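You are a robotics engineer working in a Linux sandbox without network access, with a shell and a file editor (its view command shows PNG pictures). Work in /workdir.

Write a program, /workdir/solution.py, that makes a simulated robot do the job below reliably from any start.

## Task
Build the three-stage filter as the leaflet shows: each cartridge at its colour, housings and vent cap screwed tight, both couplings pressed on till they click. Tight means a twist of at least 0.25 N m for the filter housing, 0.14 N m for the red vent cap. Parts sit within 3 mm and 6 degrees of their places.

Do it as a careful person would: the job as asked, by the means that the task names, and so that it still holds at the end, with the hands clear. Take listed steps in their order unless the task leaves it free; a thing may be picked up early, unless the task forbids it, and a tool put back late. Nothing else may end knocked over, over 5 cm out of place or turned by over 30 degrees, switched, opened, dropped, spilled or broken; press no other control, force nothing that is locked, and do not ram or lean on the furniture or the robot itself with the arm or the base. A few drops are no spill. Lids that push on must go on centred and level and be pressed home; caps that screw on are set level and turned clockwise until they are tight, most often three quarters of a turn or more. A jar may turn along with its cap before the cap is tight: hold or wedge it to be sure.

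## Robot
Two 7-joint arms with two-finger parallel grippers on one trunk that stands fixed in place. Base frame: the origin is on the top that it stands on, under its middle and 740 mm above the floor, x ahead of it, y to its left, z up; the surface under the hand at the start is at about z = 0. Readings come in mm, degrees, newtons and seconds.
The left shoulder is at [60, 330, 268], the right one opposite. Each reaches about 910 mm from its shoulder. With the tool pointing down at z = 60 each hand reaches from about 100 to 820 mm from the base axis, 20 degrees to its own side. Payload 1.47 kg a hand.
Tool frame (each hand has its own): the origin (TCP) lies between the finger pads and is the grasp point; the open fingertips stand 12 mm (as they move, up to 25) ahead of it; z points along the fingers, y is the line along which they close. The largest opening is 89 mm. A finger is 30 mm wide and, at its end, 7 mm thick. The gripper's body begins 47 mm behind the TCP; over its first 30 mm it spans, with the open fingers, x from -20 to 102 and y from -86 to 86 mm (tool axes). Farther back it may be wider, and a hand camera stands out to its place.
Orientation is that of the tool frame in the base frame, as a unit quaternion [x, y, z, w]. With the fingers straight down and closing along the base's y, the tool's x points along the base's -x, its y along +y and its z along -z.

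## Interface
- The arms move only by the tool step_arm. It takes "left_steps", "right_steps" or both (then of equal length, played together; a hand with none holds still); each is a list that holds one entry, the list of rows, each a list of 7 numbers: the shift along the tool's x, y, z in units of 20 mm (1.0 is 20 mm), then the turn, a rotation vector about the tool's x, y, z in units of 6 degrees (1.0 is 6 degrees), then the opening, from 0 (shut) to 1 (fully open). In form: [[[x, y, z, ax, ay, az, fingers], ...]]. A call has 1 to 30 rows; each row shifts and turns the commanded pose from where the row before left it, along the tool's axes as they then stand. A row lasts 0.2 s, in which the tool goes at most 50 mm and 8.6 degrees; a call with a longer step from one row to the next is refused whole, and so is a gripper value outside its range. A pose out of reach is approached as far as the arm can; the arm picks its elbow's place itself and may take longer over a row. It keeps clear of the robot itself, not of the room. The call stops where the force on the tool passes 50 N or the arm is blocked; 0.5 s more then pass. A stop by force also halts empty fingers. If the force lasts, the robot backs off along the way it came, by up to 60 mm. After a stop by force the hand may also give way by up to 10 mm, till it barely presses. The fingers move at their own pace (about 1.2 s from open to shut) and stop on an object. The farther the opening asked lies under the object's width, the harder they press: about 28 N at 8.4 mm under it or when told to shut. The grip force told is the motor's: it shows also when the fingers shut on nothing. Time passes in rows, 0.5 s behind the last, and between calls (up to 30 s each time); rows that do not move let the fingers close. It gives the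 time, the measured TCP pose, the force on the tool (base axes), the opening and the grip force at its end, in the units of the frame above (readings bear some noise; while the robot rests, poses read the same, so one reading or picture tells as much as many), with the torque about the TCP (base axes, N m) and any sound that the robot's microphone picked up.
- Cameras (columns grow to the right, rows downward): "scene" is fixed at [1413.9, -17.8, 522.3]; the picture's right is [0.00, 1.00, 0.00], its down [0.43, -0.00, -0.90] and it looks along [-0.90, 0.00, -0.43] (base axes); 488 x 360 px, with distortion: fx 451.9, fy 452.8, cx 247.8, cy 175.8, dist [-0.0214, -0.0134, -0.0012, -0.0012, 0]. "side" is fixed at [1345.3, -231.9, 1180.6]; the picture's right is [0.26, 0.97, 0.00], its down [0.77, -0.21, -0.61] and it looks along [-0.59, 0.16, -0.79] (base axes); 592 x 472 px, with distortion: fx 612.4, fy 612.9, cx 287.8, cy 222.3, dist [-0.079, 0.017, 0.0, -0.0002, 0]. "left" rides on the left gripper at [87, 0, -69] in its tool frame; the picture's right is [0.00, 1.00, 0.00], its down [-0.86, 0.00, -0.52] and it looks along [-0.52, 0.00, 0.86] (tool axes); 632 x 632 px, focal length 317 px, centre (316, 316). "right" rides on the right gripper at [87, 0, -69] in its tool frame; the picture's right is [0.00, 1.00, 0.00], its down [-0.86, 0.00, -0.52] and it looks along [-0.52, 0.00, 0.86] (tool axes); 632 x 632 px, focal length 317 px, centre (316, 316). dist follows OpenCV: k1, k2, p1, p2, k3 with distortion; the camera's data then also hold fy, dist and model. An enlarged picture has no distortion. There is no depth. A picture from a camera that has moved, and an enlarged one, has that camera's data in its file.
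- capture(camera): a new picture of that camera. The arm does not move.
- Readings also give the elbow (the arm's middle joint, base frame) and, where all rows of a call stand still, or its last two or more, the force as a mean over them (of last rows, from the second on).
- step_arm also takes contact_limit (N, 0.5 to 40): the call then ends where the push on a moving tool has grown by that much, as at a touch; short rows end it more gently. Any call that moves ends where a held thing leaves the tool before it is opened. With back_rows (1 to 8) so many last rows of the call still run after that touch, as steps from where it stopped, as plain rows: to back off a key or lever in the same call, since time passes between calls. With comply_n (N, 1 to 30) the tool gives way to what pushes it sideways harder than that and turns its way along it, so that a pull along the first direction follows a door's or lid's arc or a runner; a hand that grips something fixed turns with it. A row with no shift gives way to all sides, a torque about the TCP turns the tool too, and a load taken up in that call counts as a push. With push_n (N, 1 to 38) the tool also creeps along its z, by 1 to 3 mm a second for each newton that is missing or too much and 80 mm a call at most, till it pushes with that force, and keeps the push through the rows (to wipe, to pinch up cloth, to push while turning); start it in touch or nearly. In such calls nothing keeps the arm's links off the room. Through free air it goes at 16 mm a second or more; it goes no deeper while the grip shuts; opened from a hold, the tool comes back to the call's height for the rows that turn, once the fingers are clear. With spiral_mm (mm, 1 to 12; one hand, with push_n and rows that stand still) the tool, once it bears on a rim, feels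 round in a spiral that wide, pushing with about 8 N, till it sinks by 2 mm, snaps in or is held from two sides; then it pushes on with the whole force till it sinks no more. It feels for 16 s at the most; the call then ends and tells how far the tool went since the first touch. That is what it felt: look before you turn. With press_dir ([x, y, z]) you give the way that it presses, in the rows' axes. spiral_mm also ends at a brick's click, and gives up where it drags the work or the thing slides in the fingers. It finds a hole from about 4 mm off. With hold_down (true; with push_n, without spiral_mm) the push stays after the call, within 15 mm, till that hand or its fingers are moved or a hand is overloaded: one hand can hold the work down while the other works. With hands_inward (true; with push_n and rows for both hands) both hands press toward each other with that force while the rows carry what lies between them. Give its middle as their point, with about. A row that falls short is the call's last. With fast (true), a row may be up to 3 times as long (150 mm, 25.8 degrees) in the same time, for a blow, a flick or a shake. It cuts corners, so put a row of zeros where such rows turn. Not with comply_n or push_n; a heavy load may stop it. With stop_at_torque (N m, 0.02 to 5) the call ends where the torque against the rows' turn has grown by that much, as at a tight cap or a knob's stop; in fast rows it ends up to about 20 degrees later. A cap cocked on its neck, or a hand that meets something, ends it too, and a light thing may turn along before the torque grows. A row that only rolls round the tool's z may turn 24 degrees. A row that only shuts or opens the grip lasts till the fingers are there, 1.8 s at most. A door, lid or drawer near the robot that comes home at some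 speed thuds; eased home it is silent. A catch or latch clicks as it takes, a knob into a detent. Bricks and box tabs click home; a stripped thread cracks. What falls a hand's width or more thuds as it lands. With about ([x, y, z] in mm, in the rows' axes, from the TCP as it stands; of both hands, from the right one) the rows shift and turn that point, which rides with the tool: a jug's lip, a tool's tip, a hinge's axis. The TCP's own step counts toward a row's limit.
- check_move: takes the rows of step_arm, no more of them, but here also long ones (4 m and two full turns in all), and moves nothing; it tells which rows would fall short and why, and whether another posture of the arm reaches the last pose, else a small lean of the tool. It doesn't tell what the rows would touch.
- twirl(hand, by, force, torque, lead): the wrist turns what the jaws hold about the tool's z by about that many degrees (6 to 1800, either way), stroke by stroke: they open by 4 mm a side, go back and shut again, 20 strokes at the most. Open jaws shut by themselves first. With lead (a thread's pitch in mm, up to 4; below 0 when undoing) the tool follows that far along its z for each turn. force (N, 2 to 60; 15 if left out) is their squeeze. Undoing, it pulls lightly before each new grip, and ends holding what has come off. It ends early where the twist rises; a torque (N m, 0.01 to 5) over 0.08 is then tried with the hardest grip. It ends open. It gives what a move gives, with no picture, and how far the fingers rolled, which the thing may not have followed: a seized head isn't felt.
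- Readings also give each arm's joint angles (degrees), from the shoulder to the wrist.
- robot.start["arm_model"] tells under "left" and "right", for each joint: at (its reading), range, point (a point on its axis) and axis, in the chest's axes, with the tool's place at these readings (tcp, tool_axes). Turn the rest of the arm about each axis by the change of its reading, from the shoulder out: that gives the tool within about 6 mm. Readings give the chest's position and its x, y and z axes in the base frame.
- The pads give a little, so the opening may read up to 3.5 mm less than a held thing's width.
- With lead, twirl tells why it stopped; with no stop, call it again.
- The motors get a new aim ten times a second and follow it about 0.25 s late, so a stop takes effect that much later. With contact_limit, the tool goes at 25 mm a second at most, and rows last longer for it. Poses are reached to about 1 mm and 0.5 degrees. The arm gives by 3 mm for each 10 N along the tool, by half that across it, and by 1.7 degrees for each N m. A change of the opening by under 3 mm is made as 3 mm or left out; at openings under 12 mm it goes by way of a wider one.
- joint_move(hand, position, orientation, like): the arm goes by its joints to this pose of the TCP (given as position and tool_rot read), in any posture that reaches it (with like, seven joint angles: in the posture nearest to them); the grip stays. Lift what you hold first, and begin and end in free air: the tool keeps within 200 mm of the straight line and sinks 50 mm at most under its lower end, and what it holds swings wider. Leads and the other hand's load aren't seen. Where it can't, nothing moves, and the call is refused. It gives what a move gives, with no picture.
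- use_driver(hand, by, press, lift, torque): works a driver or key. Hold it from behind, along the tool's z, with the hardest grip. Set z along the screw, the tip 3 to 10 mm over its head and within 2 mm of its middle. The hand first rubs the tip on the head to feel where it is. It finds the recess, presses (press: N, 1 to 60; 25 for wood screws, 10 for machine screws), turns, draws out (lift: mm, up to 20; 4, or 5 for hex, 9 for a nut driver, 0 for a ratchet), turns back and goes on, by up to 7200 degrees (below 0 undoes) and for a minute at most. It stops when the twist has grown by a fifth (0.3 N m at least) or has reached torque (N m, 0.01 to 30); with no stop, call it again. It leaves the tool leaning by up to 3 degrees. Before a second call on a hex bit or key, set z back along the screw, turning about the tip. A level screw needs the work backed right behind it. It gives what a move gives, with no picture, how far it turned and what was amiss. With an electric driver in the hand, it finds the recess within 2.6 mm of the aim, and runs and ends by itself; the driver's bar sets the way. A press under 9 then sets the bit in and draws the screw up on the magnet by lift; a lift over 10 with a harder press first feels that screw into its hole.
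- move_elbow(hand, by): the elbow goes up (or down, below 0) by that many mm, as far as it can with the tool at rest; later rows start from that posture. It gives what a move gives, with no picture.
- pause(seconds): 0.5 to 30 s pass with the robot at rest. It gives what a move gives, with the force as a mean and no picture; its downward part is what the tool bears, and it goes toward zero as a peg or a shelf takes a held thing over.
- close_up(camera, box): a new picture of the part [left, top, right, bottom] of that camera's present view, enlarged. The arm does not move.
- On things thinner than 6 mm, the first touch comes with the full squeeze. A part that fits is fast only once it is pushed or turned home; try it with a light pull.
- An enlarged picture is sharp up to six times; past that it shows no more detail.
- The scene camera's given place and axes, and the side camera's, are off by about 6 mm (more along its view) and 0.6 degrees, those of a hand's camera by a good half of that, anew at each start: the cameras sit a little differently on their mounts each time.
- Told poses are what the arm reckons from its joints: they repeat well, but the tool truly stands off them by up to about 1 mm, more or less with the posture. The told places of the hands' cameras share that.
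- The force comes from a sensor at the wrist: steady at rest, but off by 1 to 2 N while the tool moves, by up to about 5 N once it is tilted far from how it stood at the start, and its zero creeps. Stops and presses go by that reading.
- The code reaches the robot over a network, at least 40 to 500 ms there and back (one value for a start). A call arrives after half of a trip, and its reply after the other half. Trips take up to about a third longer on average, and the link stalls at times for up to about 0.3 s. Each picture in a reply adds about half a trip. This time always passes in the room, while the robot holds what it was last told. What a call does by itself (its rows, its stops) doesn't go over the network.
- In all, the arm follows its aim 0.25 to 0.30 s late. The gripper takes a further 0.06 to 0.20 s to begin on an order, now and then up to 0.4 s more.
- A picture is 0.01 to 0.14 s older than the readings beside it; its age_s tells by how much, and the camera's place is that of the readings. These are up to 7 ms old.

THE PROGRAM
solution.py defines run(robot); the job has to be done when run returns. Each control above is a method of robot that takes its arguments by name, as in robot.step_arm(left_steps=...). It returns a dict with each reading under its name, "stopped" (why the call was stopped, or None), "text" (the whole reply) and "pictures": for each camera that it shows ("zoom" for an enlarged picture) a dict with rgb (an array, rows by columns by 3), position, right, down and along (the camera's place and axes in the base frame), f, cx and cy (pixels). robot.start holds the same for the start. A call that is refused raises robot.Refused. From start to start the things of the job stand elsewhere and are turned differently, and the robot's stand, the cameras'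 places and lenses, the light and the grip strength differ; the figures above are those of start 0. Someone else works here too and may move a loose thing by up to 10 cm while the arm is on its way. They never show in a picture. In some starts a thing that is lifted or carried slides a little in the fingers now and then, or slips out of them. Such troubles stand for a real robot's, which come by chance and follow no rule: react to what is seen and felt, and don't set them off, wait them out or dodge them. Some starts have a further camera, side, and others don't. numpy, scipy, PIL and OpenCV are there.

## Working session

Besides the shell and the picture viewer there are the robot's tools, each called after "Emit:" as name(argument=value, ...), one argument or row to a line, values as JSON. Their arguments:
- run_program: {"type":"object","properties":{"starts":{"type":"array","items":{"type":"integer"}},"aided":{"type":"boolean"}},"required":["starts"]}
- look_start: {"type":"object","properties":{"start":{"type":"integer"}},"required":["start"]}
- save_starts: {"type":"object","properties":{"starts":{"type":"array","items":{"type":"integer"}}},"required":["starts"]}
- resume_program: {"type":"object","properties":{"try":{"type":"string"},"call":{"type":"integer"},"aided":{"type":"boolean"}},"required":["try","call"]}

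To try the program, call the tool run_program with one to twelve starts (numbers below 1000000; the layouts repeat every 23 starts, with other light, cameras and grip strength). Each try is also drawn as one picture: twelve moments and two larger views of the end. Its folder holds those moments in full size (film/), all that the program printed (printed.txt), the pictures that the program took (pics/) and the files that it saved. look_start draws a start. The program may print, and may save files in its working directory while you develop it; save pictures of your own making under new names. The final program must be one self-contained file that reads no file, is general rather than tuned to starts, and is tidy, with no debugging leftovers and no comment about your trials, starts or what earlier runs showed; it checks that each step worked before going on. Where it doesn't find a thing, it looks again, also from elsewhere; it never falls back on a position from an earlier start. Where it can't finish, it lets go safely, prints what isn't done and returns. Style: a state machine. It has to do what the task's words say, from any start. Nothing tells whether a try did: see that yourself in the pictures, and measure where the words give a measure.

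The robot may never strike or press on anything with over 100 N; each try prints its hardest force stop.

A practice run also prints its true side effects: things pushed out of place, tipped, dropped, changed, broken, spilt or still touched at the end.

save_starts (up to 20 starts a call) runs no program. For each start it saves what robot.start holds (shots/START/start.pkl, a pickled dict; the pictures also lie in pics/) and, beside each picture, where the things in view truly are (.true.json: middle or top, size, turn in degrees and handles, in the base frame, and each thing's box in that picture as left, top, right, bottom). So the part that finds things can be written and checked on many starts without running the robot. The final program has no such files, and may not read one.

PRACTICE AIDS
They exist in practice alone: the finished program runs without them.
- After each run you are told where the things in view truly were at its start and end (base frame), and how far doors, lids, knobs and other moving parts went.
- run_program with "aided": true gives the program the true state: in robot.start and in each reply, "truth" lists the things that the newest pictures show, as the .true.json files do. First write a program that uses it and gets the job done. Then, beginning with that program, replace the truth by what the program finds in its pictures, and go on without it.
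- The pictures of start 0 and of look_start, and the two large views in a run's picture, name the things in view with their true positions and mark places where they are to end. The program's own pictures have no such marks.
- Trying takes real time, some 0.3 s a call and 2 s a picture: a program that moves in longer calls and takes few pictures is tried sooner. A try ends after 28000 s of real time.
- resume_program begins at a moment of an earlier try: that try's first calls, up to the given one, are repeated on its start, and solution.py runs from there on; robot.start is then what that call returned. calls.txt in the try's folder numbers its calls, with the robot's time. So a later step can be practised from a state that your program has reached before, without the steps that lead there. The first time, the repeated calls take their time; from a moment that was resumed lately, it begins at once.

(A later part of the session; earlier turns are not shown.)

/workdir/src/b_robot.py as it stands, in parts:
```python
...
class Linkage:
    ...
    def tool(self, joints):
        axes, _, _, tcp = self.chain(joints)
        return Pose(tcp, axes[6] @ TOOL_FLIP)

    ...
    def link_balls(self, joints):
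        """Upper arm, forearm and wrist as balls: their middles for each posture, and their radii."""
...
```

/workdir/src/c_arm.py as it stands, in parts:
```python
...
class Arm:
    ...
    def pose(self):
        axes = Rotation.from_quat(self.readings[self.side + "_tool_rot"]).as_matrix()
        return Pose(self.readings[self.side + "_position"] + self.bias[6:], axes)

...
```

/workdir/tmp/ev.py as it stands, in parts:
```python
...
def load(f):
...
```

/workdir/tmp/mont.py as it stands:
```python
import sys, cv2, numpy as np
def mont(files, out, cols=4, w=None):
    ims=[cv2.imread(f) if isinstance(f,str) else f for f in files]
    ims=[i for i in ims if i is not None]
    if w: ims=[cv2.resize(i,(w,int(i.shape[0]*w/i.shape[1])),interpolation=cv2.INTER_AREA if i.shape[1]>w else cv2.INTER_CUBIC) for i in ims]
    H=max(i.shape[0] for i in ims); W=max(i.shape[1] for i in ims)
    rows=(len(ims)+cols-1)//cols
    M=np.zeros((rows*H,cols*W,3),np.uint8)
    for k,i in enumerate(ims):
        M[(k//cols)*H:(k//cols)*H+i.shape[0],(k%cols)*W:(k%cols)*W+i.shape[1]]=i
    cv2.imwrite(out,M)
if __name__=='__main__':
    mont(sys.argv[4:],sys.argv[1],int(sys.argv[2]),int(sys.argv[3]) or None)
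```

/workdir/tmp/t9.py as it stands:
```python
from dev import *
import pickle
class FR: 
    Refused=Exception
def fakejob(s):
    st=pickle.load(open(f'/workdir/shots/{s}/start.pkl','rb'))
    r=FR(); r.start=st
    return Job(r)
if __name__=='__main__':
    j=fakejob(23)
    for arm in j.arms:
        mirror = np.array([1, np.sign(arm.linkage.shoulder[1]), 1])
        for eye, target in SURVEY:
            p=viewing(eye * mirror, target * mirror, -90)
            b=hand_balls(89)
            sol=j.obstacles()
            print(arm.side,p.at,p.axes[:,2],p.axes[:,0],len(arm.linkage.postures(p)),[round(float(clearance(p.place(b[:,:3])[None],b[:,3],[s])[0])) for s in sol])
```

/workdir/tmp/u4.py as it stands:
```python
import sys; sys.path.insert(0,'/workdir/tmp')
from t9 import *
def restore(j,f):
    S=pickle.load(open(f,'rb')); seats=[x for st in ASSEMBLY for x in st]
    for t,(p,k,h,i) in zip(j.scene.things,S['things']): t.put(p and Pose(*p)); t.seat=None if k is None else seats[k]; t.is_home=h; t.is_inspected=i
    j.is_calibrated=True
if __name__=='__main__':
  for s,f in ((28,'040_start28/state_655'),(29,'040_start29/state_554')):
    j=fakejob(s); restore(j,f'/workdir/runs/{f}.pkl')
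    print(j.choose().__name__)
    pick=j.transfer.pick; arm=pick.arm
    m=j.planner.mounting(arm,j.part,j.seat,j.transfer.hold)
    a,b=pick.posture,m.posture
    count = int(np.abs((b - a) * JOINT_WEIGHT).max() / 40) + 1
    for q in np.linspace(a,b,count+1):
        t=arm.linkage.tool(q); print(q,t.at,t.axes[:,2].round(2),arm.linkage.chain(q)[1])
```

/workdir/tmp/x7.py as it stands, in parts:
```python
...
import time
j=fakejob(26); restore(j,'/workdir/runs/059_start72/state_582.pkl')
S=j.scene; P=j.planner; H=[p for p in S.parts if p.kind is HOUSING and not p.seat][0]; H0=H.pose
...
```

Emit:
run_program(
  starts=[95,103,107,96,100,108],
  aided=true,
)

```text
start 95: the program ran to its end; ended at 1655 s after 722 calls; force stops 0; side effects: none; picture: runs/066_start95/film.png
truly, at the start (base frame, mm): red seal ring middle [455.0, -114.0, 21.0], turned -4.0 degrees; white sediment cartridge middle [213.0, -120.0, 42.0], turned 8.0 degrees; red seal ring middle [540.0, -119.0, 21.0], turned -4.0 degrees; black carbon cartridge middle [343.0, -222.0, 42.0], turned -57.0 degrees; red seal ring middle [624.0, -124.0, 21.0], turned -4.0 degrees; orange ceramic cartridge middle [179.0, -246.0, 42.0], turned -153.0 degrees; filter housing middle [888.0, 122.0, 29.0], turned 88.0 degrees; filter housing middle [855.0, -180.0, 29.0], turned 21.0 degrees; filter housing middle [813.0, -45.0, 29.0], turned -111.0 degrees; blue hose coupling middle [280.0, -83.0, 13.0], turned -75.0 degrees; green hose coupling middle [120.0, -59.0, 13.0], turned -12.0 degrees; red vent cap middle [700.0, -214.0, 10.0], turned -36.0 degrees; filter leaflet middle [539.0, 170.0, 133.0], turned 7.0 degrees; seal board middle [540.0, -119.0, 11.0], turned -4.0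 degrees
truly, at the end (base frame, mm): red seal ring middle [589.0, -10.0, 37.0], turned -153.0 degrees; white sediment cartridge middle [409.0, -10.0, 93.0], turned 6.0 degrees; red seal ring middle [500.0, -10.0, 37.0], turned -88.0 degrees; black carbon cartridge middle [500.0, -10.0, 93.0], turned -59.0 degrees; red seal ring middle [410.0, -10.0, 37.0], turned -49.0 degrees; orange ceramic cartridge middle [590.0, -10.0, 93.0], turned 132.0 degrees; filter housing middle [888.0, 122.0, 29.0], turned 88.0 degrees; filter housing middle [500.0, -10.0, 96.0], turned -55.0 degrees; filter housing middle [410.0, -10.0, 96.0], turned -88.0 degrees; blue hose coupling middle [280.0, -83.0, 13.0], turned -75.0 degrees; green hose coupling middle [120.0, -59.0, 13.0], turned -12.0 degrees; red vent cap middle [657.0, 10.0, 56.0], turned 45.0 degrees
roll_closer: no arm can reach the housing
roll_closer: no arm can reach the housing
roll_closer: no arm can reach the housing
roll_closer: no arm can reach the housing
roll_closer: no arm can reach the housing
roll_closer: no arm can reach the housing
roll_closer: no arm can reach the housing
roll_closer: no arm can reach the housing
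roll_closer: no arm can reach the housing
not done: the housing at (90.0, 0.0) on the manifold
not done: the blue coupling at (-200.0, -12.0) on the manifold
not done: the green coupling at (200.0, -12.0) on the manifold

start 103: the program ran to its end; ended at 1730 s after 755 calls; force stops 0; side effects: none; picture: runs/066_start103/film.png
truly, at the start (base frame, mm): red seal ring middle [366.0, -100.0, 21.0], turned -15.0 degrees; white sediment cartridge middle [77.0, -168.0, 42.0], turned 14.0 degrees; red seal ring middle [448.0, -123.0, 21.0], turned -15.0 degrees; black carbon cartridge middle [226.0, -52.0, 42.0], turned 143.0 degrees; red seal ring middle [530.0, -146.0, 21.0], turned -15.0 degrees; orange ceramic cartridge middle [187.0, 126.0, 42.0], turned 125.0 degrees; filter housing middle [880.0, -25.0, 29.0], turned 114.0 degrees; filter housing middle [798.0, -168.0, 29.0], turned 122.0 degrees; filter housing middle [756.0, -29.0, 29.0], turned -16.0 degrees; blue hose coupling middle [180.0, 36.0, 13.0], turned -136.0 degrees; green hose coupling middle [148.0, -19.0, 24.0], turned 8.0 degrees; red vent cap middle [624.0, -145.0, 10.0], turned 34.0 degrees; filter leaflet middle [416.0, 319.0, 133.0], turned 5.0 degrees; seal board middle [448.0, -123.0, 11.0], turned -15.0 degrees
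truly, at the end (base frame, mm): red seal ring middle [539.0, 40.0, 37.0], turned -107.0 degrees; white sediment cartridge middle [359.0, 40.0, 93.0], turned -19.0 degrees; red seal ring middle [360.0, 40.0, 37.0], turned -110.0 degrees; black carbon cartridge middle [450.0, 40.0, 93.0], turned 142.0 degrees; red seal ring middle [449.0, 40.0, 37.0], turned -109.0 degrees; orange ceramic cartridge middle [540.0, 40.0, 93.0], turned 128.0 degrees; filter housing middle [540.0, 40.0, 96.0], turned 101.0 degrees; filter housing middle [450.0, 40.0, 96.0], turned -81.0 degrees; filter housing middle [360.0, 40.0, 96.0], turned -115.0 degrees; blue hose coupling middle [250.0, 28.0, 63.0], turned -19.0 degrees; green hose coupling middle [650.0, 28.0, 63.0], turned 152.0 degrees; red vent cap middle [607.0, 60.0, 56.0], turned 53.0 degrees

start 107: the program ran to its end; ended at 1762 s after 807 calls; force stops 0; side effects: none; picture: runs/066_start107/film.png
truly, at the start (base frame, mm): red seal ring middle [234.0, 364.0, 21.0], turned -129.0 degrees; white sediment cartridge middle [509.0, 470.0, 42.0], turned 140.0 degrees; red seal ring middle [180.0, 298.0, 21.0], turned -129.0 degrees; black carbon cartridge middle [318.0, 468.0, 42.0], turned -7.0 degrees; red seal ring middle [127.0, 232.0, 21.0], turned -129.0 degrees; orange ceramic cartridge middle [408.0, 376.0, 42.0], turned -155.0 degrees; filter housing middle [153.0, -94.0, 57.0], turned -132.0 degrees; filter housing middle [-92.0, 146.0, 29.0], turned -119.0 degrees; filter housing middle [65.0, 95.0, 29.0], turned -30.0 degrees; blue hose coupling middle [442.0, 433.0, 13.0], turned 55.0 degrees; green hose coupling middle [574.0, 433.0, 24.0], turned -101.0 degrees; red vent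 cap middle [130.0, 130.0, 10.0], turned -23.0 degrees; filter leaflet middle [430.0, 28.0, 133.0], turned -144.0 degrees; seal board middle [180.0, 298.0, 11.0], turned -129.0 degrees
truly, at the end (base frame, mm): red seal ring middle [276.0, 148.0, 37.0], turned 167.0 degrees; white sediment cartridge middle [339.0, 212.0, 93.0], turned 142.0 degrees; red seal ring middle [339.0, 212.0, 37.0], turned -36.0 degrees; black carbon cartridge middle [276.0, 149.0, 93.0], turned -4.0 degrees; red seal ring middle [212.0, 85.0, 37.0], turned -155.0 degrees; orange ceramic cartridge middle [212.0, 85.0, 93.0], turned -154.0 degrees; filter housing middle [339.0, 212.0, 96.0], turned 173.0 degrees; filter housing middle [276.0, 148.0, 96.0], turned 65.0 degrees; filter housing middle [212.0, 85.0, 96.0], turned 171.0 degrees; blue hose coupling middle [409.0, 298.0, 63.0], turned 59.0 degrees; green hose coupling middle [125.0, 16.0, 64.0], turned -32.0 degrees; red vent cap middle [179.0, 23.0, 56.0], turned 38.0 degrees
set_on_seat: the left arm finds no free path
set_on_seat: the left arm finds no free path
set_on_seat: the left arm finds no free path
set_on_seat: the left arm finds no free path
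set_on_seat: the left arm finds no free path
set_on_seat: the left arm finds no free path
set_on_seat: the left arm finds no free path
set_on_seat: the left arm finds no free path
set_on_seat: the left arm finds no free path
set_on_seat: the left arm finds no free path
set_on_seat: the left arm finds no free path
set_on_seat: no arm can mount the housing
set_aside: the left arm finds no free path
set_aside: the left arm finds no free path

start 96: the program ran to its end; ended at 1731 s after 877 calls; force stops 0; side effects: none; picture: runs/066_start96/film.png
truly, at the start (base frame, mm): red seal ring middle [414.0, -190.0, 21.0], turned 16.0 degrees; white sediment cartridge middle [132.0, 3.0, 42.0], turned -23.0 degrees; red seal ring middle [496.0, -166.0, 21.0], turned 16.0 degrees; black carbon cartridge middle [290.0, -182.0, 42.0], turned -156.0 degrees; red seal ring middle [577.0, -143.0, 21.0], turned 16.0 degrees; orange ceramic cartridge middle [290.0, -265.0, 42.0], turned -93.0 degrees; filter housing middle [807.0, 179.0, 29.0], turned 66.0 degrees; filter housing middle [841.0, -219.0, 29.0], turned -167.0 degrees; filter housing middle [811.0, -72.0, 29.0], turned 86.0 degrees; blue hose coupling middle [187.0, -191.0, 13.0], turned -170.0 degrees; green hose coupling middle [111.0, 93.0, 13.0], turned -165.0 degrees; red vent cap middle [726.0, -125.0, 10.0], turned 179.0 degrees; filter leaflet middle [405.0, 144.0, 133.0], turned 0.0 degrees; seal board middle [496.0, -166.0, 11.0], turned 16.0 degrees
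truly, at the end (base frame, mm): red seal ring middle [590.0, -11.0, 37.0], turned 16.0 degrees; white sediment cartridge middle [409.0, -10.0, 93.0], turned -107.0 degrees; red seal ring middle [500.0, -10.0, 37.0], turned 16.0 degrees; black carbon cartridge middle [500.0, -10.0, 93.0], turned -156.0 degrees; red seal ring middle [409.0, -10.0, 37.0], turned 21.0 degrees; orange ceramic cartridge middle [590.0, -10.0, 93.0], turned -164.0 degrees; filter housing middle [410.0, -10.0, 96.0], turned -135.0 degrees; filter housing middle [590.0, -10.0, 96.0], turned -109.0 degrees; filter housing middle [500.0, -10.0, 96.0], turned -53.0 degrees; blue hose coupling middle [300.0, -22.0, 63.0], turned -150.0 degrees; green hose coupling middle [700.0, -22.0, 63.0], turned 105.0 degrees; red vent cap middle [657.0, 10.0, 56.0], turned -161.0 degrees
fetch: what the right hand held has slipped out

start 100: the program ran to its end; ended at 1753 s after 855 calls; force stops 0; side effects: none; picture: runs/066_start100/film.png
truly, at the start (base frame, mm): red seal ring middle [84.0, -197.0, 21.0], turned -41.0 degrees; white sediment cartridge middle [44.0, 132.0, 42.0], turned -12.0 degrees; red seal ring middle [148.0, -254.0, 21.0], turned -41.0 degrees; black carbon cartridge middle [84.0, -45.0, 42.0], turned 65.0 degrees; red seal ring middle [212.0, -310.0, 21.0], turned -41.0 degrees; orange ceramic cartridge middle [-39.0, -78.0, 42.0], turned -85.0 degrees; filter housing middle [604.0, -293.0, 29.0], turned 72.0 degrees; filter housing middle [548.0, -419.0, 29.0], turned -62.0 degrees; filter housing middle [431.0, -496.0, 29.0], turned -119.0 degrees; blue hose coupling middle [114.0, 46.0, 13.0], turned -129.0 degrees; green hose coupling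 middle [130.0, 162.0, 13.0], turned -20.0 degrees; red vent cap middle [354.0, -323.0, 10.0], turned -78.0 degrees; filter leaflet middle [449.0, -4.0, 133.0], turned -55.0 degrees; seal board middle [148.0, -254.0, 11.0], turned -41.0 degrees
truly, at the end (base frame, mm): red seal ring middle [375.0, -247.0, 37.0], turned -129.0 degrees; white sediment cartridge middle [247.0, -121.0, 93.0], turned -14.0 degrees; red seal ring middle [311.0, -183.0, 37.0], turned -131.0 degrees; black carbon cartridge middle [311.0, -184.0, 93.0], turned 34.0 degrees; red seal ring middle [248.0, -120.0, 37.0], turned -126.0 degrees; orange ceramic cartridge middle [375.0, -247.0, 93.0], turned 76.0 degrees; filter housing middle [247.0, -120.0, 96.0], turned 88.0 degrees; filter housing middle [311.0, -184.0, 96.0], turned -47.0 degrees; filter housing middle [375.0, -247.0, 96.0], turned -81.0 degrees; blue hose coupling middle [161.0, -51.0, 63.0], turned 85.0 degrees; green hose coupling middle [444.0, -334.0, 63.0], turned -58.0 degrees; red vent cap middle [436.0, -281.0, 56.0], turned 180.0 degrees

start 108: the program ran to its end; ended at 1795 s after 838 calls; force stops 0; side effects: none; picture: runs/066_start108/film.png
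truly, at the start (base frame, mm): red seal ring middle [373.0, -139.0, 21.0], turned -31.0 degrees; white sediment cartridge middle [108.0, -127.0, 42.0], turned -14.0 degrees; red seal ring middle [446.0, -183.0, 21.0], turned -31.0 degrees; black carbon cartridge middle [263.0, -228.0, 42.0], turned -112.0 degrees; red seal ring middle [519.0, -228.0, 21.0], turned -31.0 degrees; orange ceramic cartridge middle [207.0, -42.0, 42.0], turned 132.0 degrees; filter housing middle [804.0, -49.0, 29.0], turned -173.0 degrees; filter housing middle [803.0, -217.0, 29.0], turned 117.0 degrees; filter housing middle [640.0, -238.0, 29.0], turned 113.0 degrees; blue hose coupling middle [185.0, 189.0, 13.0], turned -11.0 degrees; green hose coupling middle [212.0, 93.0, 24.0], turned -16.0 degrees; red vent cap middle [626.0, -133.0, 10.0], turned 16.0 degrees; seal board middle [446.0, -183.0, 11.0], turned -31.0 degrees; filter leaflet middle [559.0, 188.0, 133.0], turned 14.0 degrees
truly, at the end (base frame, mm): red seal ring middle [450.0, -10.0, 37.0], turned -17.0 degrees; white sediment cartridge middle [359.0, -10.0, 93.0], turned -46.0 degrees; red seal ring middle [540.0, -10.0, 37.0], turned -71.0 degrees; black carbon cartridge middle [450.0, -10.0, 93.0], turned 0.0 degrees; red seal ring middle [360.0, -10.0, 37.0], turned -12.0 degrees; orange ceramic cartridge middle [540.0, -10.0, 93.0], turned 36.0 degrees; filter housing middle [360.0, -10.0, 96.0], turned 132.0 degrees; filter housing middle [540.0, -10.0, 96.0], turned -61.0 degrees; filter housing middle [450.0, -10.0, 96.0], turned -38.0 degrees; blue hose coupling middle [250.0, -22.0, 63.0], turned 131.0 degrees; green hose coupling middle [650.0, -22.0, 63.0], turned 154.0 degrees; red vent cap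 middle [607.0, 10.0, 56.0], turned 167.0 degrees
fetch: what the left hand held has slipped out
inspect: the left arm was stopped: stopped (left hand): the arm was blocked (forearm on something outside); the commanded pose is now the measured one
inspect: the left arm was stopped: stopped (left hand): the arm was blocked (forearm on something outside); the commanded pose is now the measured one
```

```bash
cd /workdir; grep -n -B14 -A12 "SETBACK the left arm was stopped" runs/066_start108/log.txt | cut -c1-190 | head -70; ls runs/066_start108/state* | tr '\n' ' '
```

```text
589-    #637 twirl right [539.9  -9.9 157.2] F [ 0.4  0.2 -0.2] o 70.3  ['fingers rolled: 360.0', 'strokes: 4'] j7 71.5 
590-    #638 twirl right [539.9  -9.9 155.2] F [ 0.   0.2 -0.4] o 70.3  ['fingers rolled: 360.0', 'strokes: 4'] j7 72.4 
591-    #639 twirl right [540.2 -10.1 155.2] F [ 0.3  0.1 -0.2] o 70.0 the twist at the wrist rose to the torque asked for ['fingers rolled: 2.0', 'strokes: 2'] j7 80.5 
592-    #640 step_arm right [540.2 -10.1 155.3] F [ 0.2  0.1 -0.2] o 70.0  
593-    #641 step_arm right [540.  -10.6 251. ] F [ 0.3  0.  -0.1] o 70.0  
594-check call 641 t=1522 cpu=90 wall=1226 housing
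595-    #642 joint_move right [23. 30. -1. 79. 24. 82. 62.] [555. -24. 223.]
596-    #643 step_arm right [554.9 -24.7 223.5] F [0.2 0.7 0.6] o 88.8  
597-  050_check housing ok=True sc=0.56 at [539.6  -8.9  96.6] tilt 0.9 moved [-0.8  0.8  0.6] 0.9 err [-0.4  1.1  0.6] ttilt 0
598-choose call 645 t=1526 cpu=91 wall=1229 
599-inspect call 645 t=1526 cpu=91 wall=1229 blue coupling
600-    #646 joint_move left [ 16. -21. -13.  78.  10.  92. -46.] [440. 290. 643.]
601-    #647 joint_move left [ -8. -18. -26.  92.  20.  93. -92.] [426. 500. 521.]
602-    #647 joint_move left [434.8 472.6 537. ] F [0.  0.6 1. ] o 88.8 stopped (left hand): the arm was blocked (forearm on something outside); the commanded pose is now the measured one 
603:SETBACK the left arm was stopped: stopped (left hand): the arm was blocked (forearm on something outside); the commanded pose is now the measured one
604-recover call 647 t=1532 cpu=92 wall=1233 blue coupling
605-    #648 step_arm left [434.6 472.3 537. ] F [0.1 0.7 0.8] o 88.8  
606-    #649 step_arm left [434.9 474.3 555.2] F [-0.3  0.5  0.9] o 88.8  
607-choose call 649 t=1535 cpu=92 wall=1235 
608-inspect call 649 t=1535 cpu=92 wall=1235 blue coupling
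609-    #650 joint_move left [  -6.  -19.  -22.  112.   15.   97. -117.] [384. 436. 371.] OFF [  3.4   1.   -2.7 -21.7   3.   -0.5  21.8]
610-    #650 joint_move left [430.5 462.3 520.5] F [-0.2  0.8  1. ] o 88.8 stopped (left hand): the arm was blocked (forearm on something outside); the commanded pose is now the measured one
611:SETBACK the left arm was stopped: stopped (left hand): the arm was blocked (forearm on something outside); the commanded pose is now the measured one
612-recover call 650 t=1537 cpu=93 wall=1237 blue coupling
613-    #651 step_arm left [430.1 462.1 520.2] F [-0.3  0.6  0.8] o 88.8  
614-    #652 step_arm left [429.8 463.6 539.7] F [-0.2  0.7  0.7] o 88.8  
615-choose call 652 t=1540 cpu=93 wall=1239 
616-inspect call 652 t=1540 cpu=93 wall=1239 blue coupling
617-    #653 joint_move left [  -6.  -17.  -18.  116.   17.   89. -123.] [418. 412. 346.]
618-    #654 joint_move left [  -9.  -19.  -10.  146.   15.   78. -152.] [309. 347. 166.]
619-    #655 joint_move left [   2.  -12.  -11.  152.   21.   75. -155.] [274. 276. 121.]
620-    #658 joint_move left [  14.  -23.   -8.  141.    2.  103. -156.] [222. 300. 228.]
621-    #659 joint_move left [  52.  -12.    5.  133.  -12.  118. -149.] [185. 231. 269.]
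622-    #660 joint_move left [  81.   -8.   -1.  141.  -16.   77. -156.] [169.  85. 139.]
623-  051_inspect blue coupling ok=True sc=0.50 at [184.9 188.2  12.5] tilt 90.0 moved [ 0.2 -0.1  0. ] 1.4 err [-0.1 -0.8 -0.5] ttilt 90
runs/066_start108/state_121.pkl runs/066_start108/state_165.pkl runs/066_start108/state_210.pkl runs/066_start108/state_255.pkl runs/066_start108/state_266.pkl runs/066_start108/state_278.pkl runs/066_start108/state_287.pkl runs/066_start108/state_327.pkl runs/066_start108/state_342.pkl runs/066_start108/state_369.pkl runs/066_start108/state_386.pkl runs/066_start108/state_394.pkl runs/066_start108/state_428.pkl runs/066_start108/state_469.pkl runs/066_start108/state_485.pkl runs/066_start108/state_498.pkl runs/066_start108/state_515.pkl runs/066_start108/state_558.pkl runs/066_start108/state_602.pkl runs/066_start108/state_645.pkl runs/066_start108/state_649.pkl runs/066_start108/state_652.pkl runs/066_start108/state_662.pkl runs/066_start108/state_673.pkl runs/066_start108/state_71.pkl runs/066_start108/state_743.pkl runs/066_start108/state_79.pkl runs/066_start108/state_834.pkl 
```

```bash
cd /workdir; grep -v -E "step_arm|twirl" runs/066_start107/log.txt | grep -n -B10 -A3 "SETBACK" | cut -c1-170 | grep -v "^--" | awk 'NR<22 || NR>48' | head -60; ls runs/066_start95/state* | tr '\n' ' '; grep -A2 "^calibrate" runs/066_start95/log.txt | head -3; grep -A1 "  manifold" runs/066_start95/log.txt | tail -2 | cut -c1-700
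```

```text
280-    #496 joint_move left [ -7.  -9.  25. 108.  28. 115. -68.] [298. 121. 361.] OFF [ 4.4  0.1 -3.8  0.1 -0.4 -0.3  0.7]
281-    #497 joint_move left [ 29. -25.  17. 118.  25. 109. -76.] [153.  65. 367.]
282-    #498 joint_move left [ 65. -42.   8. 128.  23. 103. -83.] [ 21.  91. 374.]
283-    #499 joint_move left [102. -58.  -0. 138.  21.  97. -91.] [-66. 165. 374.]
284-    #500 joint_move left [ 82. -48.  30. 141.  27. 106. -60.] [-101.  206.  273.]
285-    #501 joint_move left [ 63. -39.  61. 144.  33. 115. -28.] [-105.  274.  202.]
286-    #502 joint_move left [ 35. -31.  88. 132.  32. 115. -15.] [-135.  232.  186.]
287-    #503 joint_move left [ 16. -21. 110. 128.  13.  91. -15.] [-108.  126.  129.]
288-  043_fetch housing ok=True sc=0.57 at [-91.9 147.1  28.5] tilt 90.0 moved [0.3 1.4 0. ] 0.0 err [ 0.1  1.1 -0.5] ttilt 90
289-set_on_seat call 512 t=1028 cpu=79 wall=865 housing
290:SETBACK the left arm finds no free path
291-set_on_seat call 512 t=1028 cpu=89 wall=875 housing
292:SETBACK the left arm finds no free path
293-set_on_seat call 512 t=1028 cpu=99 wall=885 housing
294:SETBACK the left arm finds no free path
295-set_on_seat call 512 t=1028 cpu=108 wall=894 housing
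296:SETBACK the left arm finds no free path
297-set_on_seat call 512 t=1028 cpu=118 wall=904 housing
298:SETBACK the left arm finds no free path
299-set_on_seat call 512 t=1028 cpu=127 wall=914 housing
300:SETBACK the left arm finds no free path
runs/066_start95/state_122.pkl runs/066_start95/state_168.pkl runs/066_start95/state_215.pkl runs/066_start95/state_260.pkl runs/066_start95/state_267.pkl runs/066_start95/state_277.pkl runs/066_start95/state_287.pkl runs/066_start95/state_322.pkl runs/066_start95/state_350.pkl runs/066_start95/state_390.pkl runs/066_start95/state_405.pkl runs/066_start95/state_416.pkl runs/066_start95/state_426.pkl runs/066_start95/state_472.pkl runs/066_start95/state_494.pkl runs/066_start95/state_506.pkl runs/066_start95/state_548.pkl runs/066_start95/state_550.pkl runs/066_start95/state_570.pkl runs/066_start95/state_572.pkl runs/066_start95/state_591.pkl runs/066_start95/state_593.pkl runs/066_start95/state_612.pkl runs/066_start95/state_614.pkl runs/066_start95/state_633.pkl runs/066_start95/state_635.pkl runs/066_start95/state_654.pkl runs/066_start95/state_656.pkl runs/066_start95/state_675.pkl runs/066_start95/state_677.pkl runs/066_start95/state_68.pkl runs/066_start95/state_696.pkl runs/066_start95/state_698.pkl runs/066_start95/state_717.pkl runs/066_start95/state_719.pkl runs/066_start95/state_78.pkl calibrate call 30 t=40 cpu=25 wall=84 
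    #31 joint_move left [ 15.  -4.  -7. 104.  24.  95. -68.] [438. 180. 345.]
    #32 joint_move left [ 26.  11.   2. 116.  27.  76. -93.] [382.  47. 162.]
  manifold [501.1  -9.4   0. ] 0.07 [[5.49, -2.19, -8.27, -0.36, 0.11, 0.12, -0.79, 0.92, -0.79], [1.59, -0.06, 2.77, -0.33, -0.14, -0.0, 0.79, -0.91, -0.52]] missing []
   [('leafl', '[   1.7    4.1 -133. ]'), ('seal ', '[ -0.1   1.7 -11. ]'), ('seal ', '[1.5 0.2 0.3]'), ('seal ', '[0.5 1.  0.3]'), ('seal ', '[0.5 1.5 0.3]'), ('housi', '[ 3.2  1.3 -0.5] '), ('housi', '[ 1.4  0.9 -0.5] '), ('housi', '[ 1.1  0.2 -0.5] '), ('orang', '[1.  1.1 0. ]'), ('black', '[0.2 0.9 0. ]'), ('white', '[0.5 1.9 0. ]'), ('vent ', '[1.3 0.6 0. ]'), ('blue ', '[ 0.6  0.7 -0.5] '), ('green', '[ 1.3  1.4 -0.5] ')]
```

View /workdir/runs/066_start108/film.png

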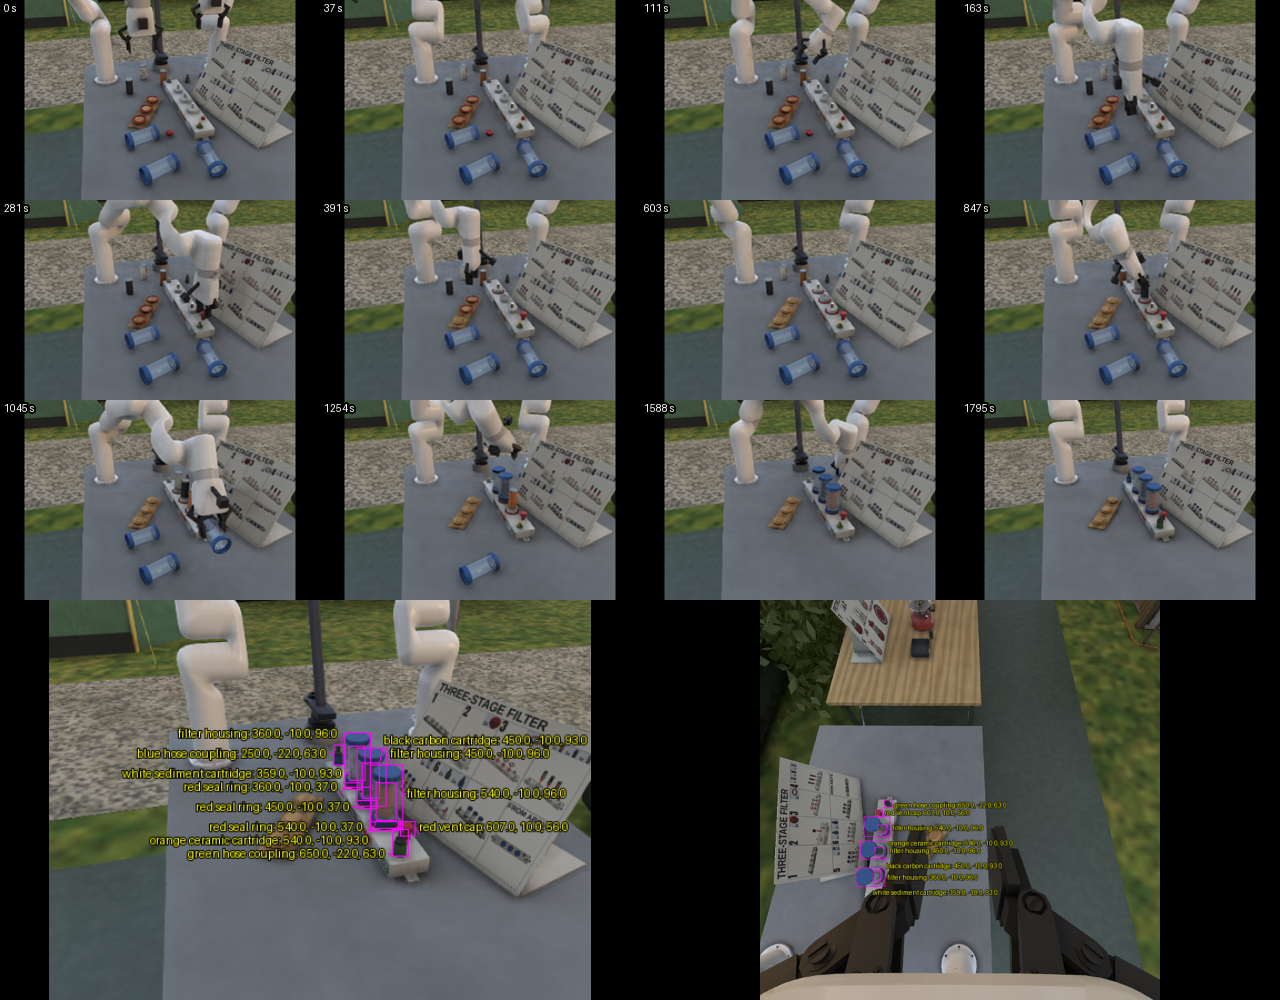

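```bash
cd /workdir; grep -l "blocked" runs/*/log.txt runs/*/printed.txt 2>/dev/null | tr '\n' ' '; echo; grep -h "blocked" runs/*/log.txt | grep "#" | cut -c1-170; grep "joint_move left" runs/066_start108/log.txt | sed -n '/#646/{x;p;x;p};h' | cut -c1-120; sed -n '/set_on_seat call 512/,$p' runs/066_start107/log.txt | grep -v -E "step_arm|twirl|no free path|^set_on_seat call 512" | head -40 | cut -c1-150
```

```text
runs/040_start29/log.txt runs/056_start56/log.txt runs/058_start73/log.txt runs/066_start108/log.txt runs/056_start56/printed.txt runs/066_start108/printed.txt 
    #587 step_arm right [ 575.4 -197.6   84.1] F [-0.3  0.6 -1.3] o 55.2 stopped in row 22 (right hand): the arm was blocked (forearm on something outside); the commanded
    #866 step_arm right [701.3 -21.7  94.6] F [1.8 0.4 2.3] o 12.0 stopped in row 1 (right hand): the arm was blocked; the commanded pose is now the measured one 
    #913 step_arm right [700.8 -21.9  94.5] F [ 1.1 -0.7  2. ] o 12.0 stopped in row 1 (right hand): the arm was blocked; the commanded pose is now the measured one 
    #960 step_arm right [700.7 -21.8  94.5] F [1.6 0.3 2.6] o 12.0 stopped in row 1 (right hand): the arm was blocked; the commanded pose is now the measured one 
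    #1009 step_arm right [700.5 -22.2  94.5] F [1.4 0.  2.1] o 12.0 stopped in row 1 (right hand): the arm was blocked; the commanded pose is now the measured one 
    #626 step_arm left [597.8  -5.2 135.8] F [-1.6  0.3 -1.4] o 54.7 stopped in row 2 (left hand): the arm was blocked (forearm on something outside); the commanded pose 
    #632 step_arm left [597.   -5.4 135.5] F [-0.5  0.5 -1. ] o 54.7 stopped in row 1 (left hand): the arm was blocked (forearm on something outside); the commanded pose 
    #647 joint_move left [434.8 472.6 537. ] F [0.  0.6 1. ] o 88.8 stopped (left hand): the arm was blocked (forearm on something outside); the commanded pose is now the
    #650 joint_move left [430.5 462.3 520.5] F [-0.2  0.8  1. ] o 88.8 stopped (left hand): the arm was blocked (forearm on something outside); the commanded pose is now 
    #554 joint_move left [ 40. -25.   0.  65.   0.  90.   0.] [307. 123. 768.]
    #646 joint_move left [ 16. -21. -13.  78.  10.  92. -46.] [440. 290. 643.]
    #513 joint_move right [ 80. -25.   0.  65.   0.  90.   0.] [116. -12. 768.]
set_on_seat call 513 t=1060 cpu=148 wall=958 housing
set_on_seat call 513 t=1060 cpu=158 wall=968 housing
set_on_seat call 513 t=1060 cpu=170 wall=980 housing
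    #514 joint_move right [100. -25.   0.  65.   0.  90.   0.] [  4. -12. 768.]
set_on_seat call 514 t=1091 cpu=180 wall=1013 housing
set_on_seat call 514 t=1091 cpu=190 wall=1023 housing
SETBACK no arm can mount the housing
recover call 514 t=1091 cpu=190 wall=1023 housing
put_back call 515 t=1116 cpu=190 wall=1041 housing
set_aside call 515 t=1116 cpu=190 wall=1041 housing
    #516 joint_move right [100. -25.   0.  65.   0.  90.   0.] [  4. -12. 768.]
set_aside call 516 t=1117 cpu=200 wall=1052 housing
    #517 joint_move right [100. -25.   0.  65.   0.  90.   0.] [  4. -12. 768.]
set_aside call 517 t=1128 cpu=210 wall=1070 housing
    #518 joint_move right [100. -25.   0.  65.   0.  90.   0.] [  4. -12. 768.]
    #519 joint_move left [ 59. -15.  74. 137.   2.  98. -16.] [-59. 175. 174.]
    #520 joint_move left [ 86. -42.  44. 137.   5.  78.   5.] [-120.   89.  270.]
    #521 joint_move left [ 95. -52.  38. 143.   7.  60.  -1.] [-164.   61.  329.]
    #522 joint_move left [117. -59.  13. 115. -17.  89.  35.] [-50. 142. 577.] OFF [-4.1 -1.   0.4  0.4  2.8 -1.  -2.7]
    #523 joint_move left [139. -66. -12.  87. -40. 118.  72.] [253. 187. 628.] OFF [-6.5  1.4 -2.6  0.5  4.7 -3.4 -4.2]
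    #524 joint_move left [140. -63. -30. 115. -33.  85.  50.] [165.   7. 519.] OFF [-4.9  2.3  0.1  0.5  3.9 -2.3 -3.4]
    #525 joint_move left [141. -61. -48. 142. -26.  51.  29.] [ 60. -62. 343.] OFF [-3.1  2.5  1.6  0.4  4.3 -1.4 -3.4]
    #526 joint_move left [109. -30. -31. 145. -45.  15.  36.] [ 143. -147.  340.]
  REFUSED joint_move left [ 77.6   0.2 -13.7 147.5 -63.6 -20.5  43. ] [ 140.1 -154.7  177. ] L [109.0, -30.3, -30.8, 145.0, -44.3, 15.4, 35.5] R [96.5
    #527 joint_move left [ 93. -15. -22. 146. -54.  -3.  39.] [ 150. -167.  273.] OFF [ 1.3  0.1 -1.8 -0.8 -5.7  0.2  5. ]
    #528 joint_move left [ 78.   0. -14. 147. -64. -21.  43.] [ 140. -155.  177.] OFF [ 5.7  0.3 -6.1 -0.4 -1.6 -0.6  1.3]
  044_set_aside housing sc=0.77>0.77 at [ 141.6 -160.   152. ] tilt 0.2 moved [0. 0. 0.] 0.0 err [ 1.6 -1.  -1. ] ttilt 0
choose call 536 t=1178 cpu=218 wall=1120 
inspect call 536 t=1178 cpu=218 wall=1120 housing
    #537 joint_move left [119. -35. -43. 126. -49.  19.  23.] [ 242. -167.  504.] OFF [-2.9  1.1  1.8  0.5  4.5 -1.6 -3.5]
    #538 joint_move left [ 86. -31. -28. 106. -32.  43.  15.] [425.  -8. 631.]
    #539 joint_move left [ 53. -28. -14.  85. -16.  66.   8.] [437. 152. 721.]
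    #540 joint_move left [ 20. -25.   0.  65.   0.  90.   0.] [363. 220. 768.]
    #541 joint_move right [ 91. -11.  -5.  42.  -5.  91.  34.] [111.  27. 826.] OFF [-8.9  0.1  5.  -0.1  3.8 -0.  -1.4]
    #542 joint_move right [76. -7.  2. 85. -3. 90. 84.] [161. 121. 485.] OFF [-4.7 -0.2  4.1  0.3  0.9 -0.2 -0.4]
    #543 joint_move right [ 61.  -3.   9. 128.   0.  89. 134.] [157. -56. 183.]
    #546 joint_move right [ 80. -26.   6. 141.  -2.  84. 125.] [ 92. -82. 221.]
    #547 joint_move right [ 96. -50.   5. 155.  -4.  80. 117.] [  45. -117.  231.] OFF [-4.1 -0.5  3.4  0.1  2.3 -0.4 -2.7]
    #548 joint_move right [113. -38.  26. 162. -14.  81. 136.] [  16. -160.  166.]
```

```bash
cd /workdir/tmp; cat > x10.py <<'E'
from u4 import *
j=fakejob(39); A=j.arms[0]
for q in ([-5,-18.4,-24.3,90.2,18.7,92.9,-86],[-2.6,-18,-24.7,90.3,18,96.5,-95.2],[0,-25,0,65,0,90,0]):
    q=np.array(q,float); L,r=A.linkage.link_balls(q[None]); print(A.linkage.tool(q).at.round(),[(L[0,i].round().astype(int).tolist(),int(r[i])) for i in (5,6,7,8,9,10,11,12)])
E
python3 x10.py; ls ../shots/16/pics ../shots/39/pics ../runs/066_start108/pics | head -30; sed -n '/^1\?[0-9]*:\?646 /p' ../runs/066_start108/calls.txt; python3 mont.py m.png 3 500 ../shots/16/pics/*scene.png ../shots/39/pics/*scene.png ../shots/16/pics/*side.png ../shots/39/pics/*side.png ../shots/3/pics/*scene.png ../shots/3/pics/*side.png
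```

```text
[434. 478. 535.] [([11, 347, 561], 95), ([22, 366, 647], 70), ([72, 395, 664], 55), ([121, 424, 681], 52), ([171, 453, 698], 58), ([221, 483, 715], 70), ([270, 512, 732], 70), ([304, 531, 742], 55)]
[428. 460. 523.] [([14, 350, 561], 95), ([26, 368, 647], 70), ([77, 396, 663], 55), ([128, 423, 680], 52), ([178, 451, 697], 58), ([229, 478, 713], 70), ([280, 505, 730], 70), ([316, 522, 737], 55)]
[382. 330. 768.] [([-16, 330, 556], 95), ([-48, 330, 638], 70), ([-10, 330, 684], 55), ([29, 330, 730], 52), ([67, 330, 776], 58), ([106, 330, 822], 70), ([145, 330, 868], 70), ([170, 330, 899], 55)]
../runs/066_start108/pics:
000_left.json
000_left.png
000_right.json
000_right.png
000_scene.json
000_scene.png
000_side.json
000_side.png
010_left.json
010_left.png
013_left.json
013_left.png
017_left.json
017_left.png
020_left.json
020_left.png
025_right.json
025_right.png
029_right.json
029_right.png
032_right.json
032_right.png
036_right.json
036_right.png
042_zoom.json
042_zoom.png
049_zoom.json
049_zoom.png
054_zoom.json
646 1530.3 s joint_move
```

View /workdir/tmp/m.png

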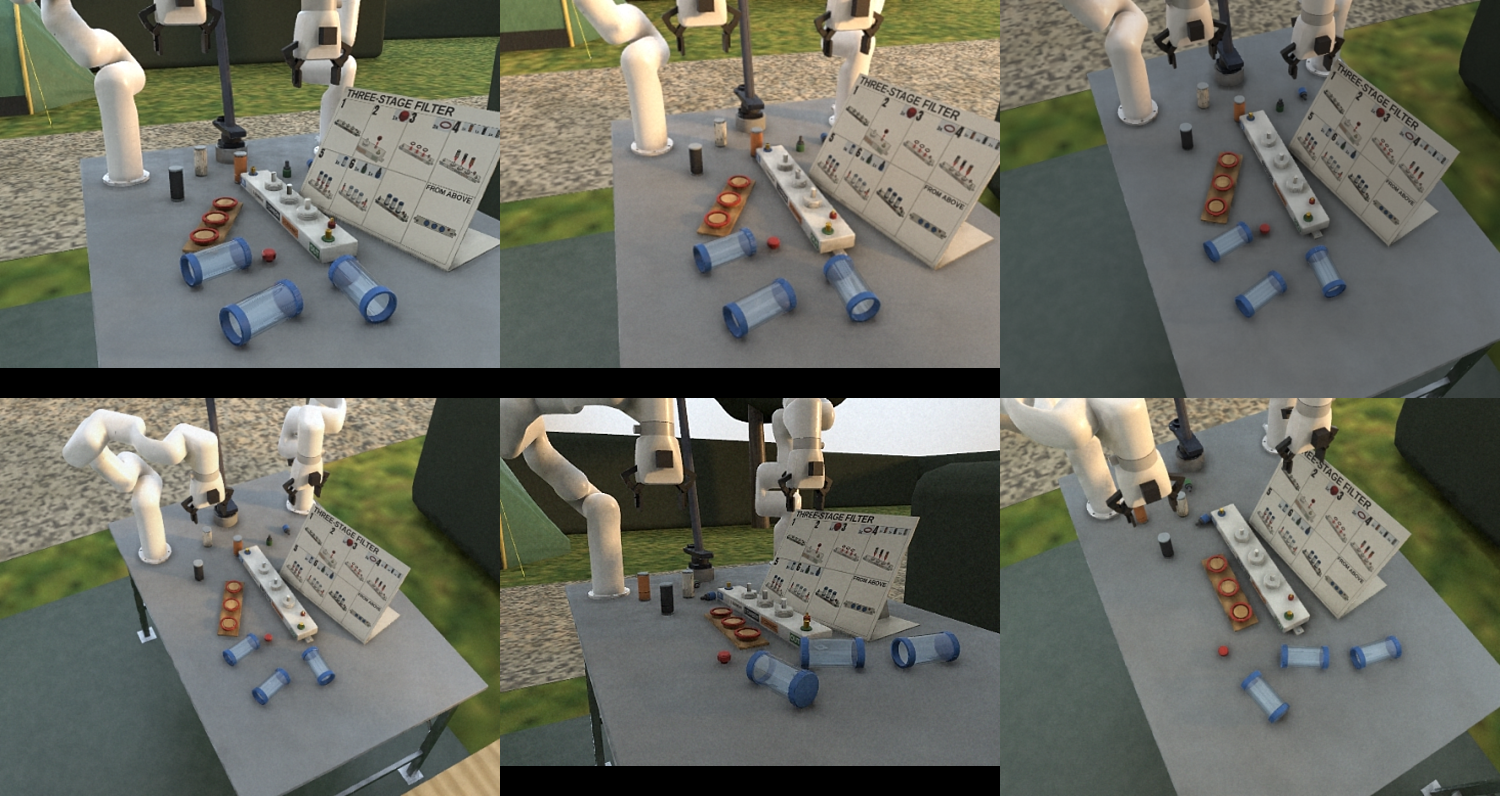

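```bash
cd /workdir; ls runs/066_start108/film runs/066_start95/film | tr '\n' ' '; python3 tmp/mont.py tmp/m.png 3 520 runs/066_start108/film/11* runs/066_start95/film/11* runs/066_start96/film/11* runs/066_start103/film/11* runs/066_start100/film/11* runs/066_start107/film/11*
```

```text
runs/066_start108/film: 00_0s.png 01_37s.png 02_111s.png 03_163s.png 04_281s.png 05_391s.png 06_603s.png 07_847s.png 08_1045s.png 09_1254s.png 10_1588s.png 11_1795s.png  runs/066_start95/film: 00_0s.png 01_36s.png 02_96s.png 03_140s.png 04_205s.png 05_362s.png 06_561s.png 07_780s.png 08_1042s.png 09_1221s.png 10_1434s.png 11_1655s.png 
```

View /workdir/tmp/m.png

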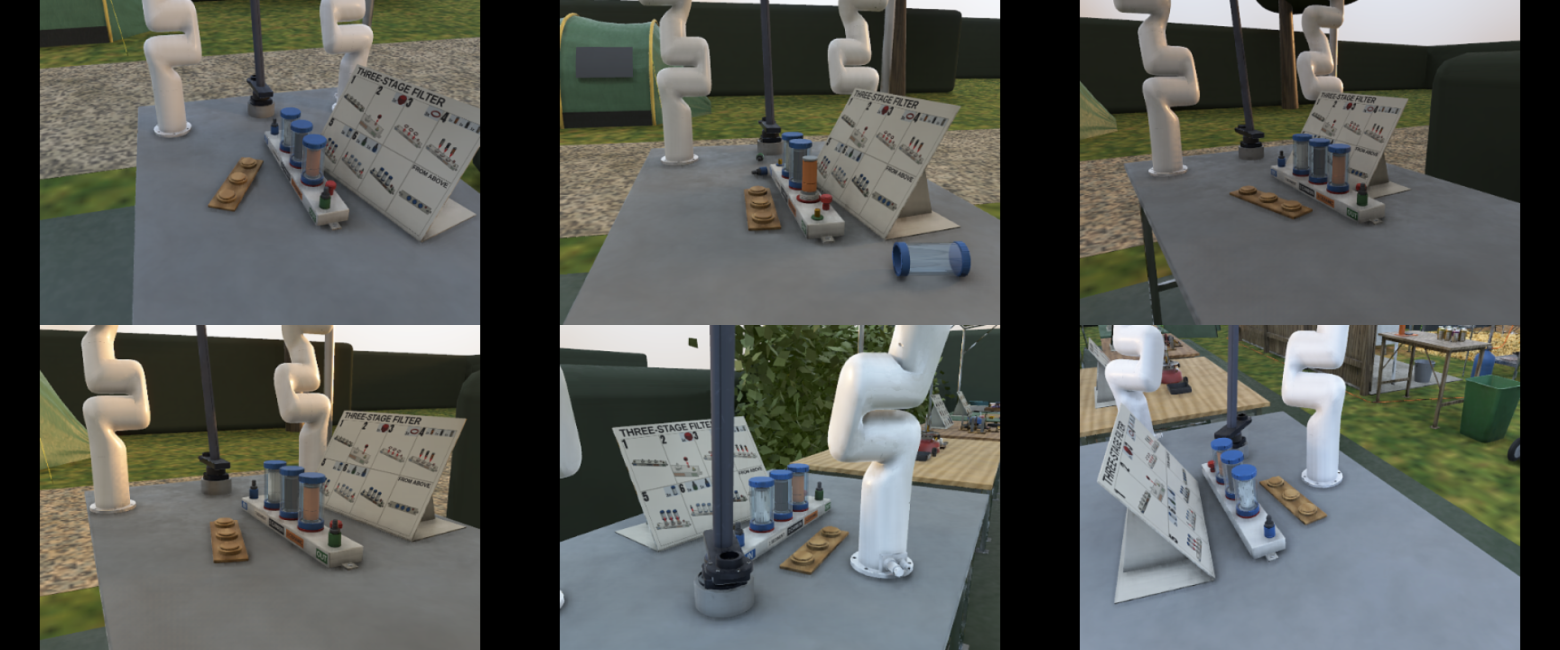

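```bash
cd /workdir; cat > tmp/x11.py <<'E'
import cv2,json,glob,numpy as np,sys
R=['066_start108','066_start95','066_start96','066_start103','062_start72','059_start72']
T=[]
for r in R[:5]:
    f=sorted(glob.glob(f'runs/{r}/film/*.png'))[-1]; im=cv2.imread(f)
    rr='059_start72' if r.startswith('062') else r
    c=json.load(open(f'runs/{rr}/pics/000_scene.json')); print(r,im.shape,{k:(np.round(v,2).tolist() if not isinstance(v,str) else v) for k,v in c.items() if k in('position','f','cx','width')})
    x0=int(im.shape[1]*0.45); crop=cv2.resize(im[:110,x0:x0+200],None,fx=2.5,fy=2.5,interpolation=cv2.INTER_CUBIC)
    for x in range(0,200,20): cv2.putText(crop,str(x0+x),(int(x*2.5),270),0,.35,(0,255,255),1); cv2.line(crop,(int(x*2.5),250),(int(x*2.5),260),(0,255,255))
    T.append(crop)
T.append(T[0]*0)
cv2.imwrite('tmp/m.png',np.vstack([np.hstack(T[:3]),np.hstack(T[3:])]))
E
python3 tmp/x11.py; cat runs/066_start108/pics/000_scene.json | head -c 600
```

```text
066_start108 (400, 640, 3) {'position': [1310.6, -344.0, 565.2], 'f': 427.9, 'cx': 247.8}
066_start95 (400, 640, 3) {'position': [1426.1, -240.7, 365.3], 'f': 434.9, 'cx': 247.8}
066_start96 (400, 640, 3) {'position': [1299.0, -550.0, 336.5], 'f': 397.9, 'cx': 247.8}
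066_start103 (400, 640, 3) {'position': [1306.1, -423.1, 333.0], 'f': 466.9, 'cx': 247.8}
062_start72 (400, 640, 3) {'position': [1370.6, -455.0, 395.2], 'f': 394.3, 'cx': 247.8}
{"position": [1310.6, -344.0, 565.2], "right": [0.2571, 0.9664, 0.0], "down": [0.4744, -0.1262, -0.8712], "along": [-0.8419, 0.224, -0.4909], "f": 427.9, "cx": 247.8, "cy": 175.8, "fy": 428.8, "dist": [-0.0214, -0.0134, -0.0012, -0.0012, 0], "model": "radial", "age_s": 0.029}
```

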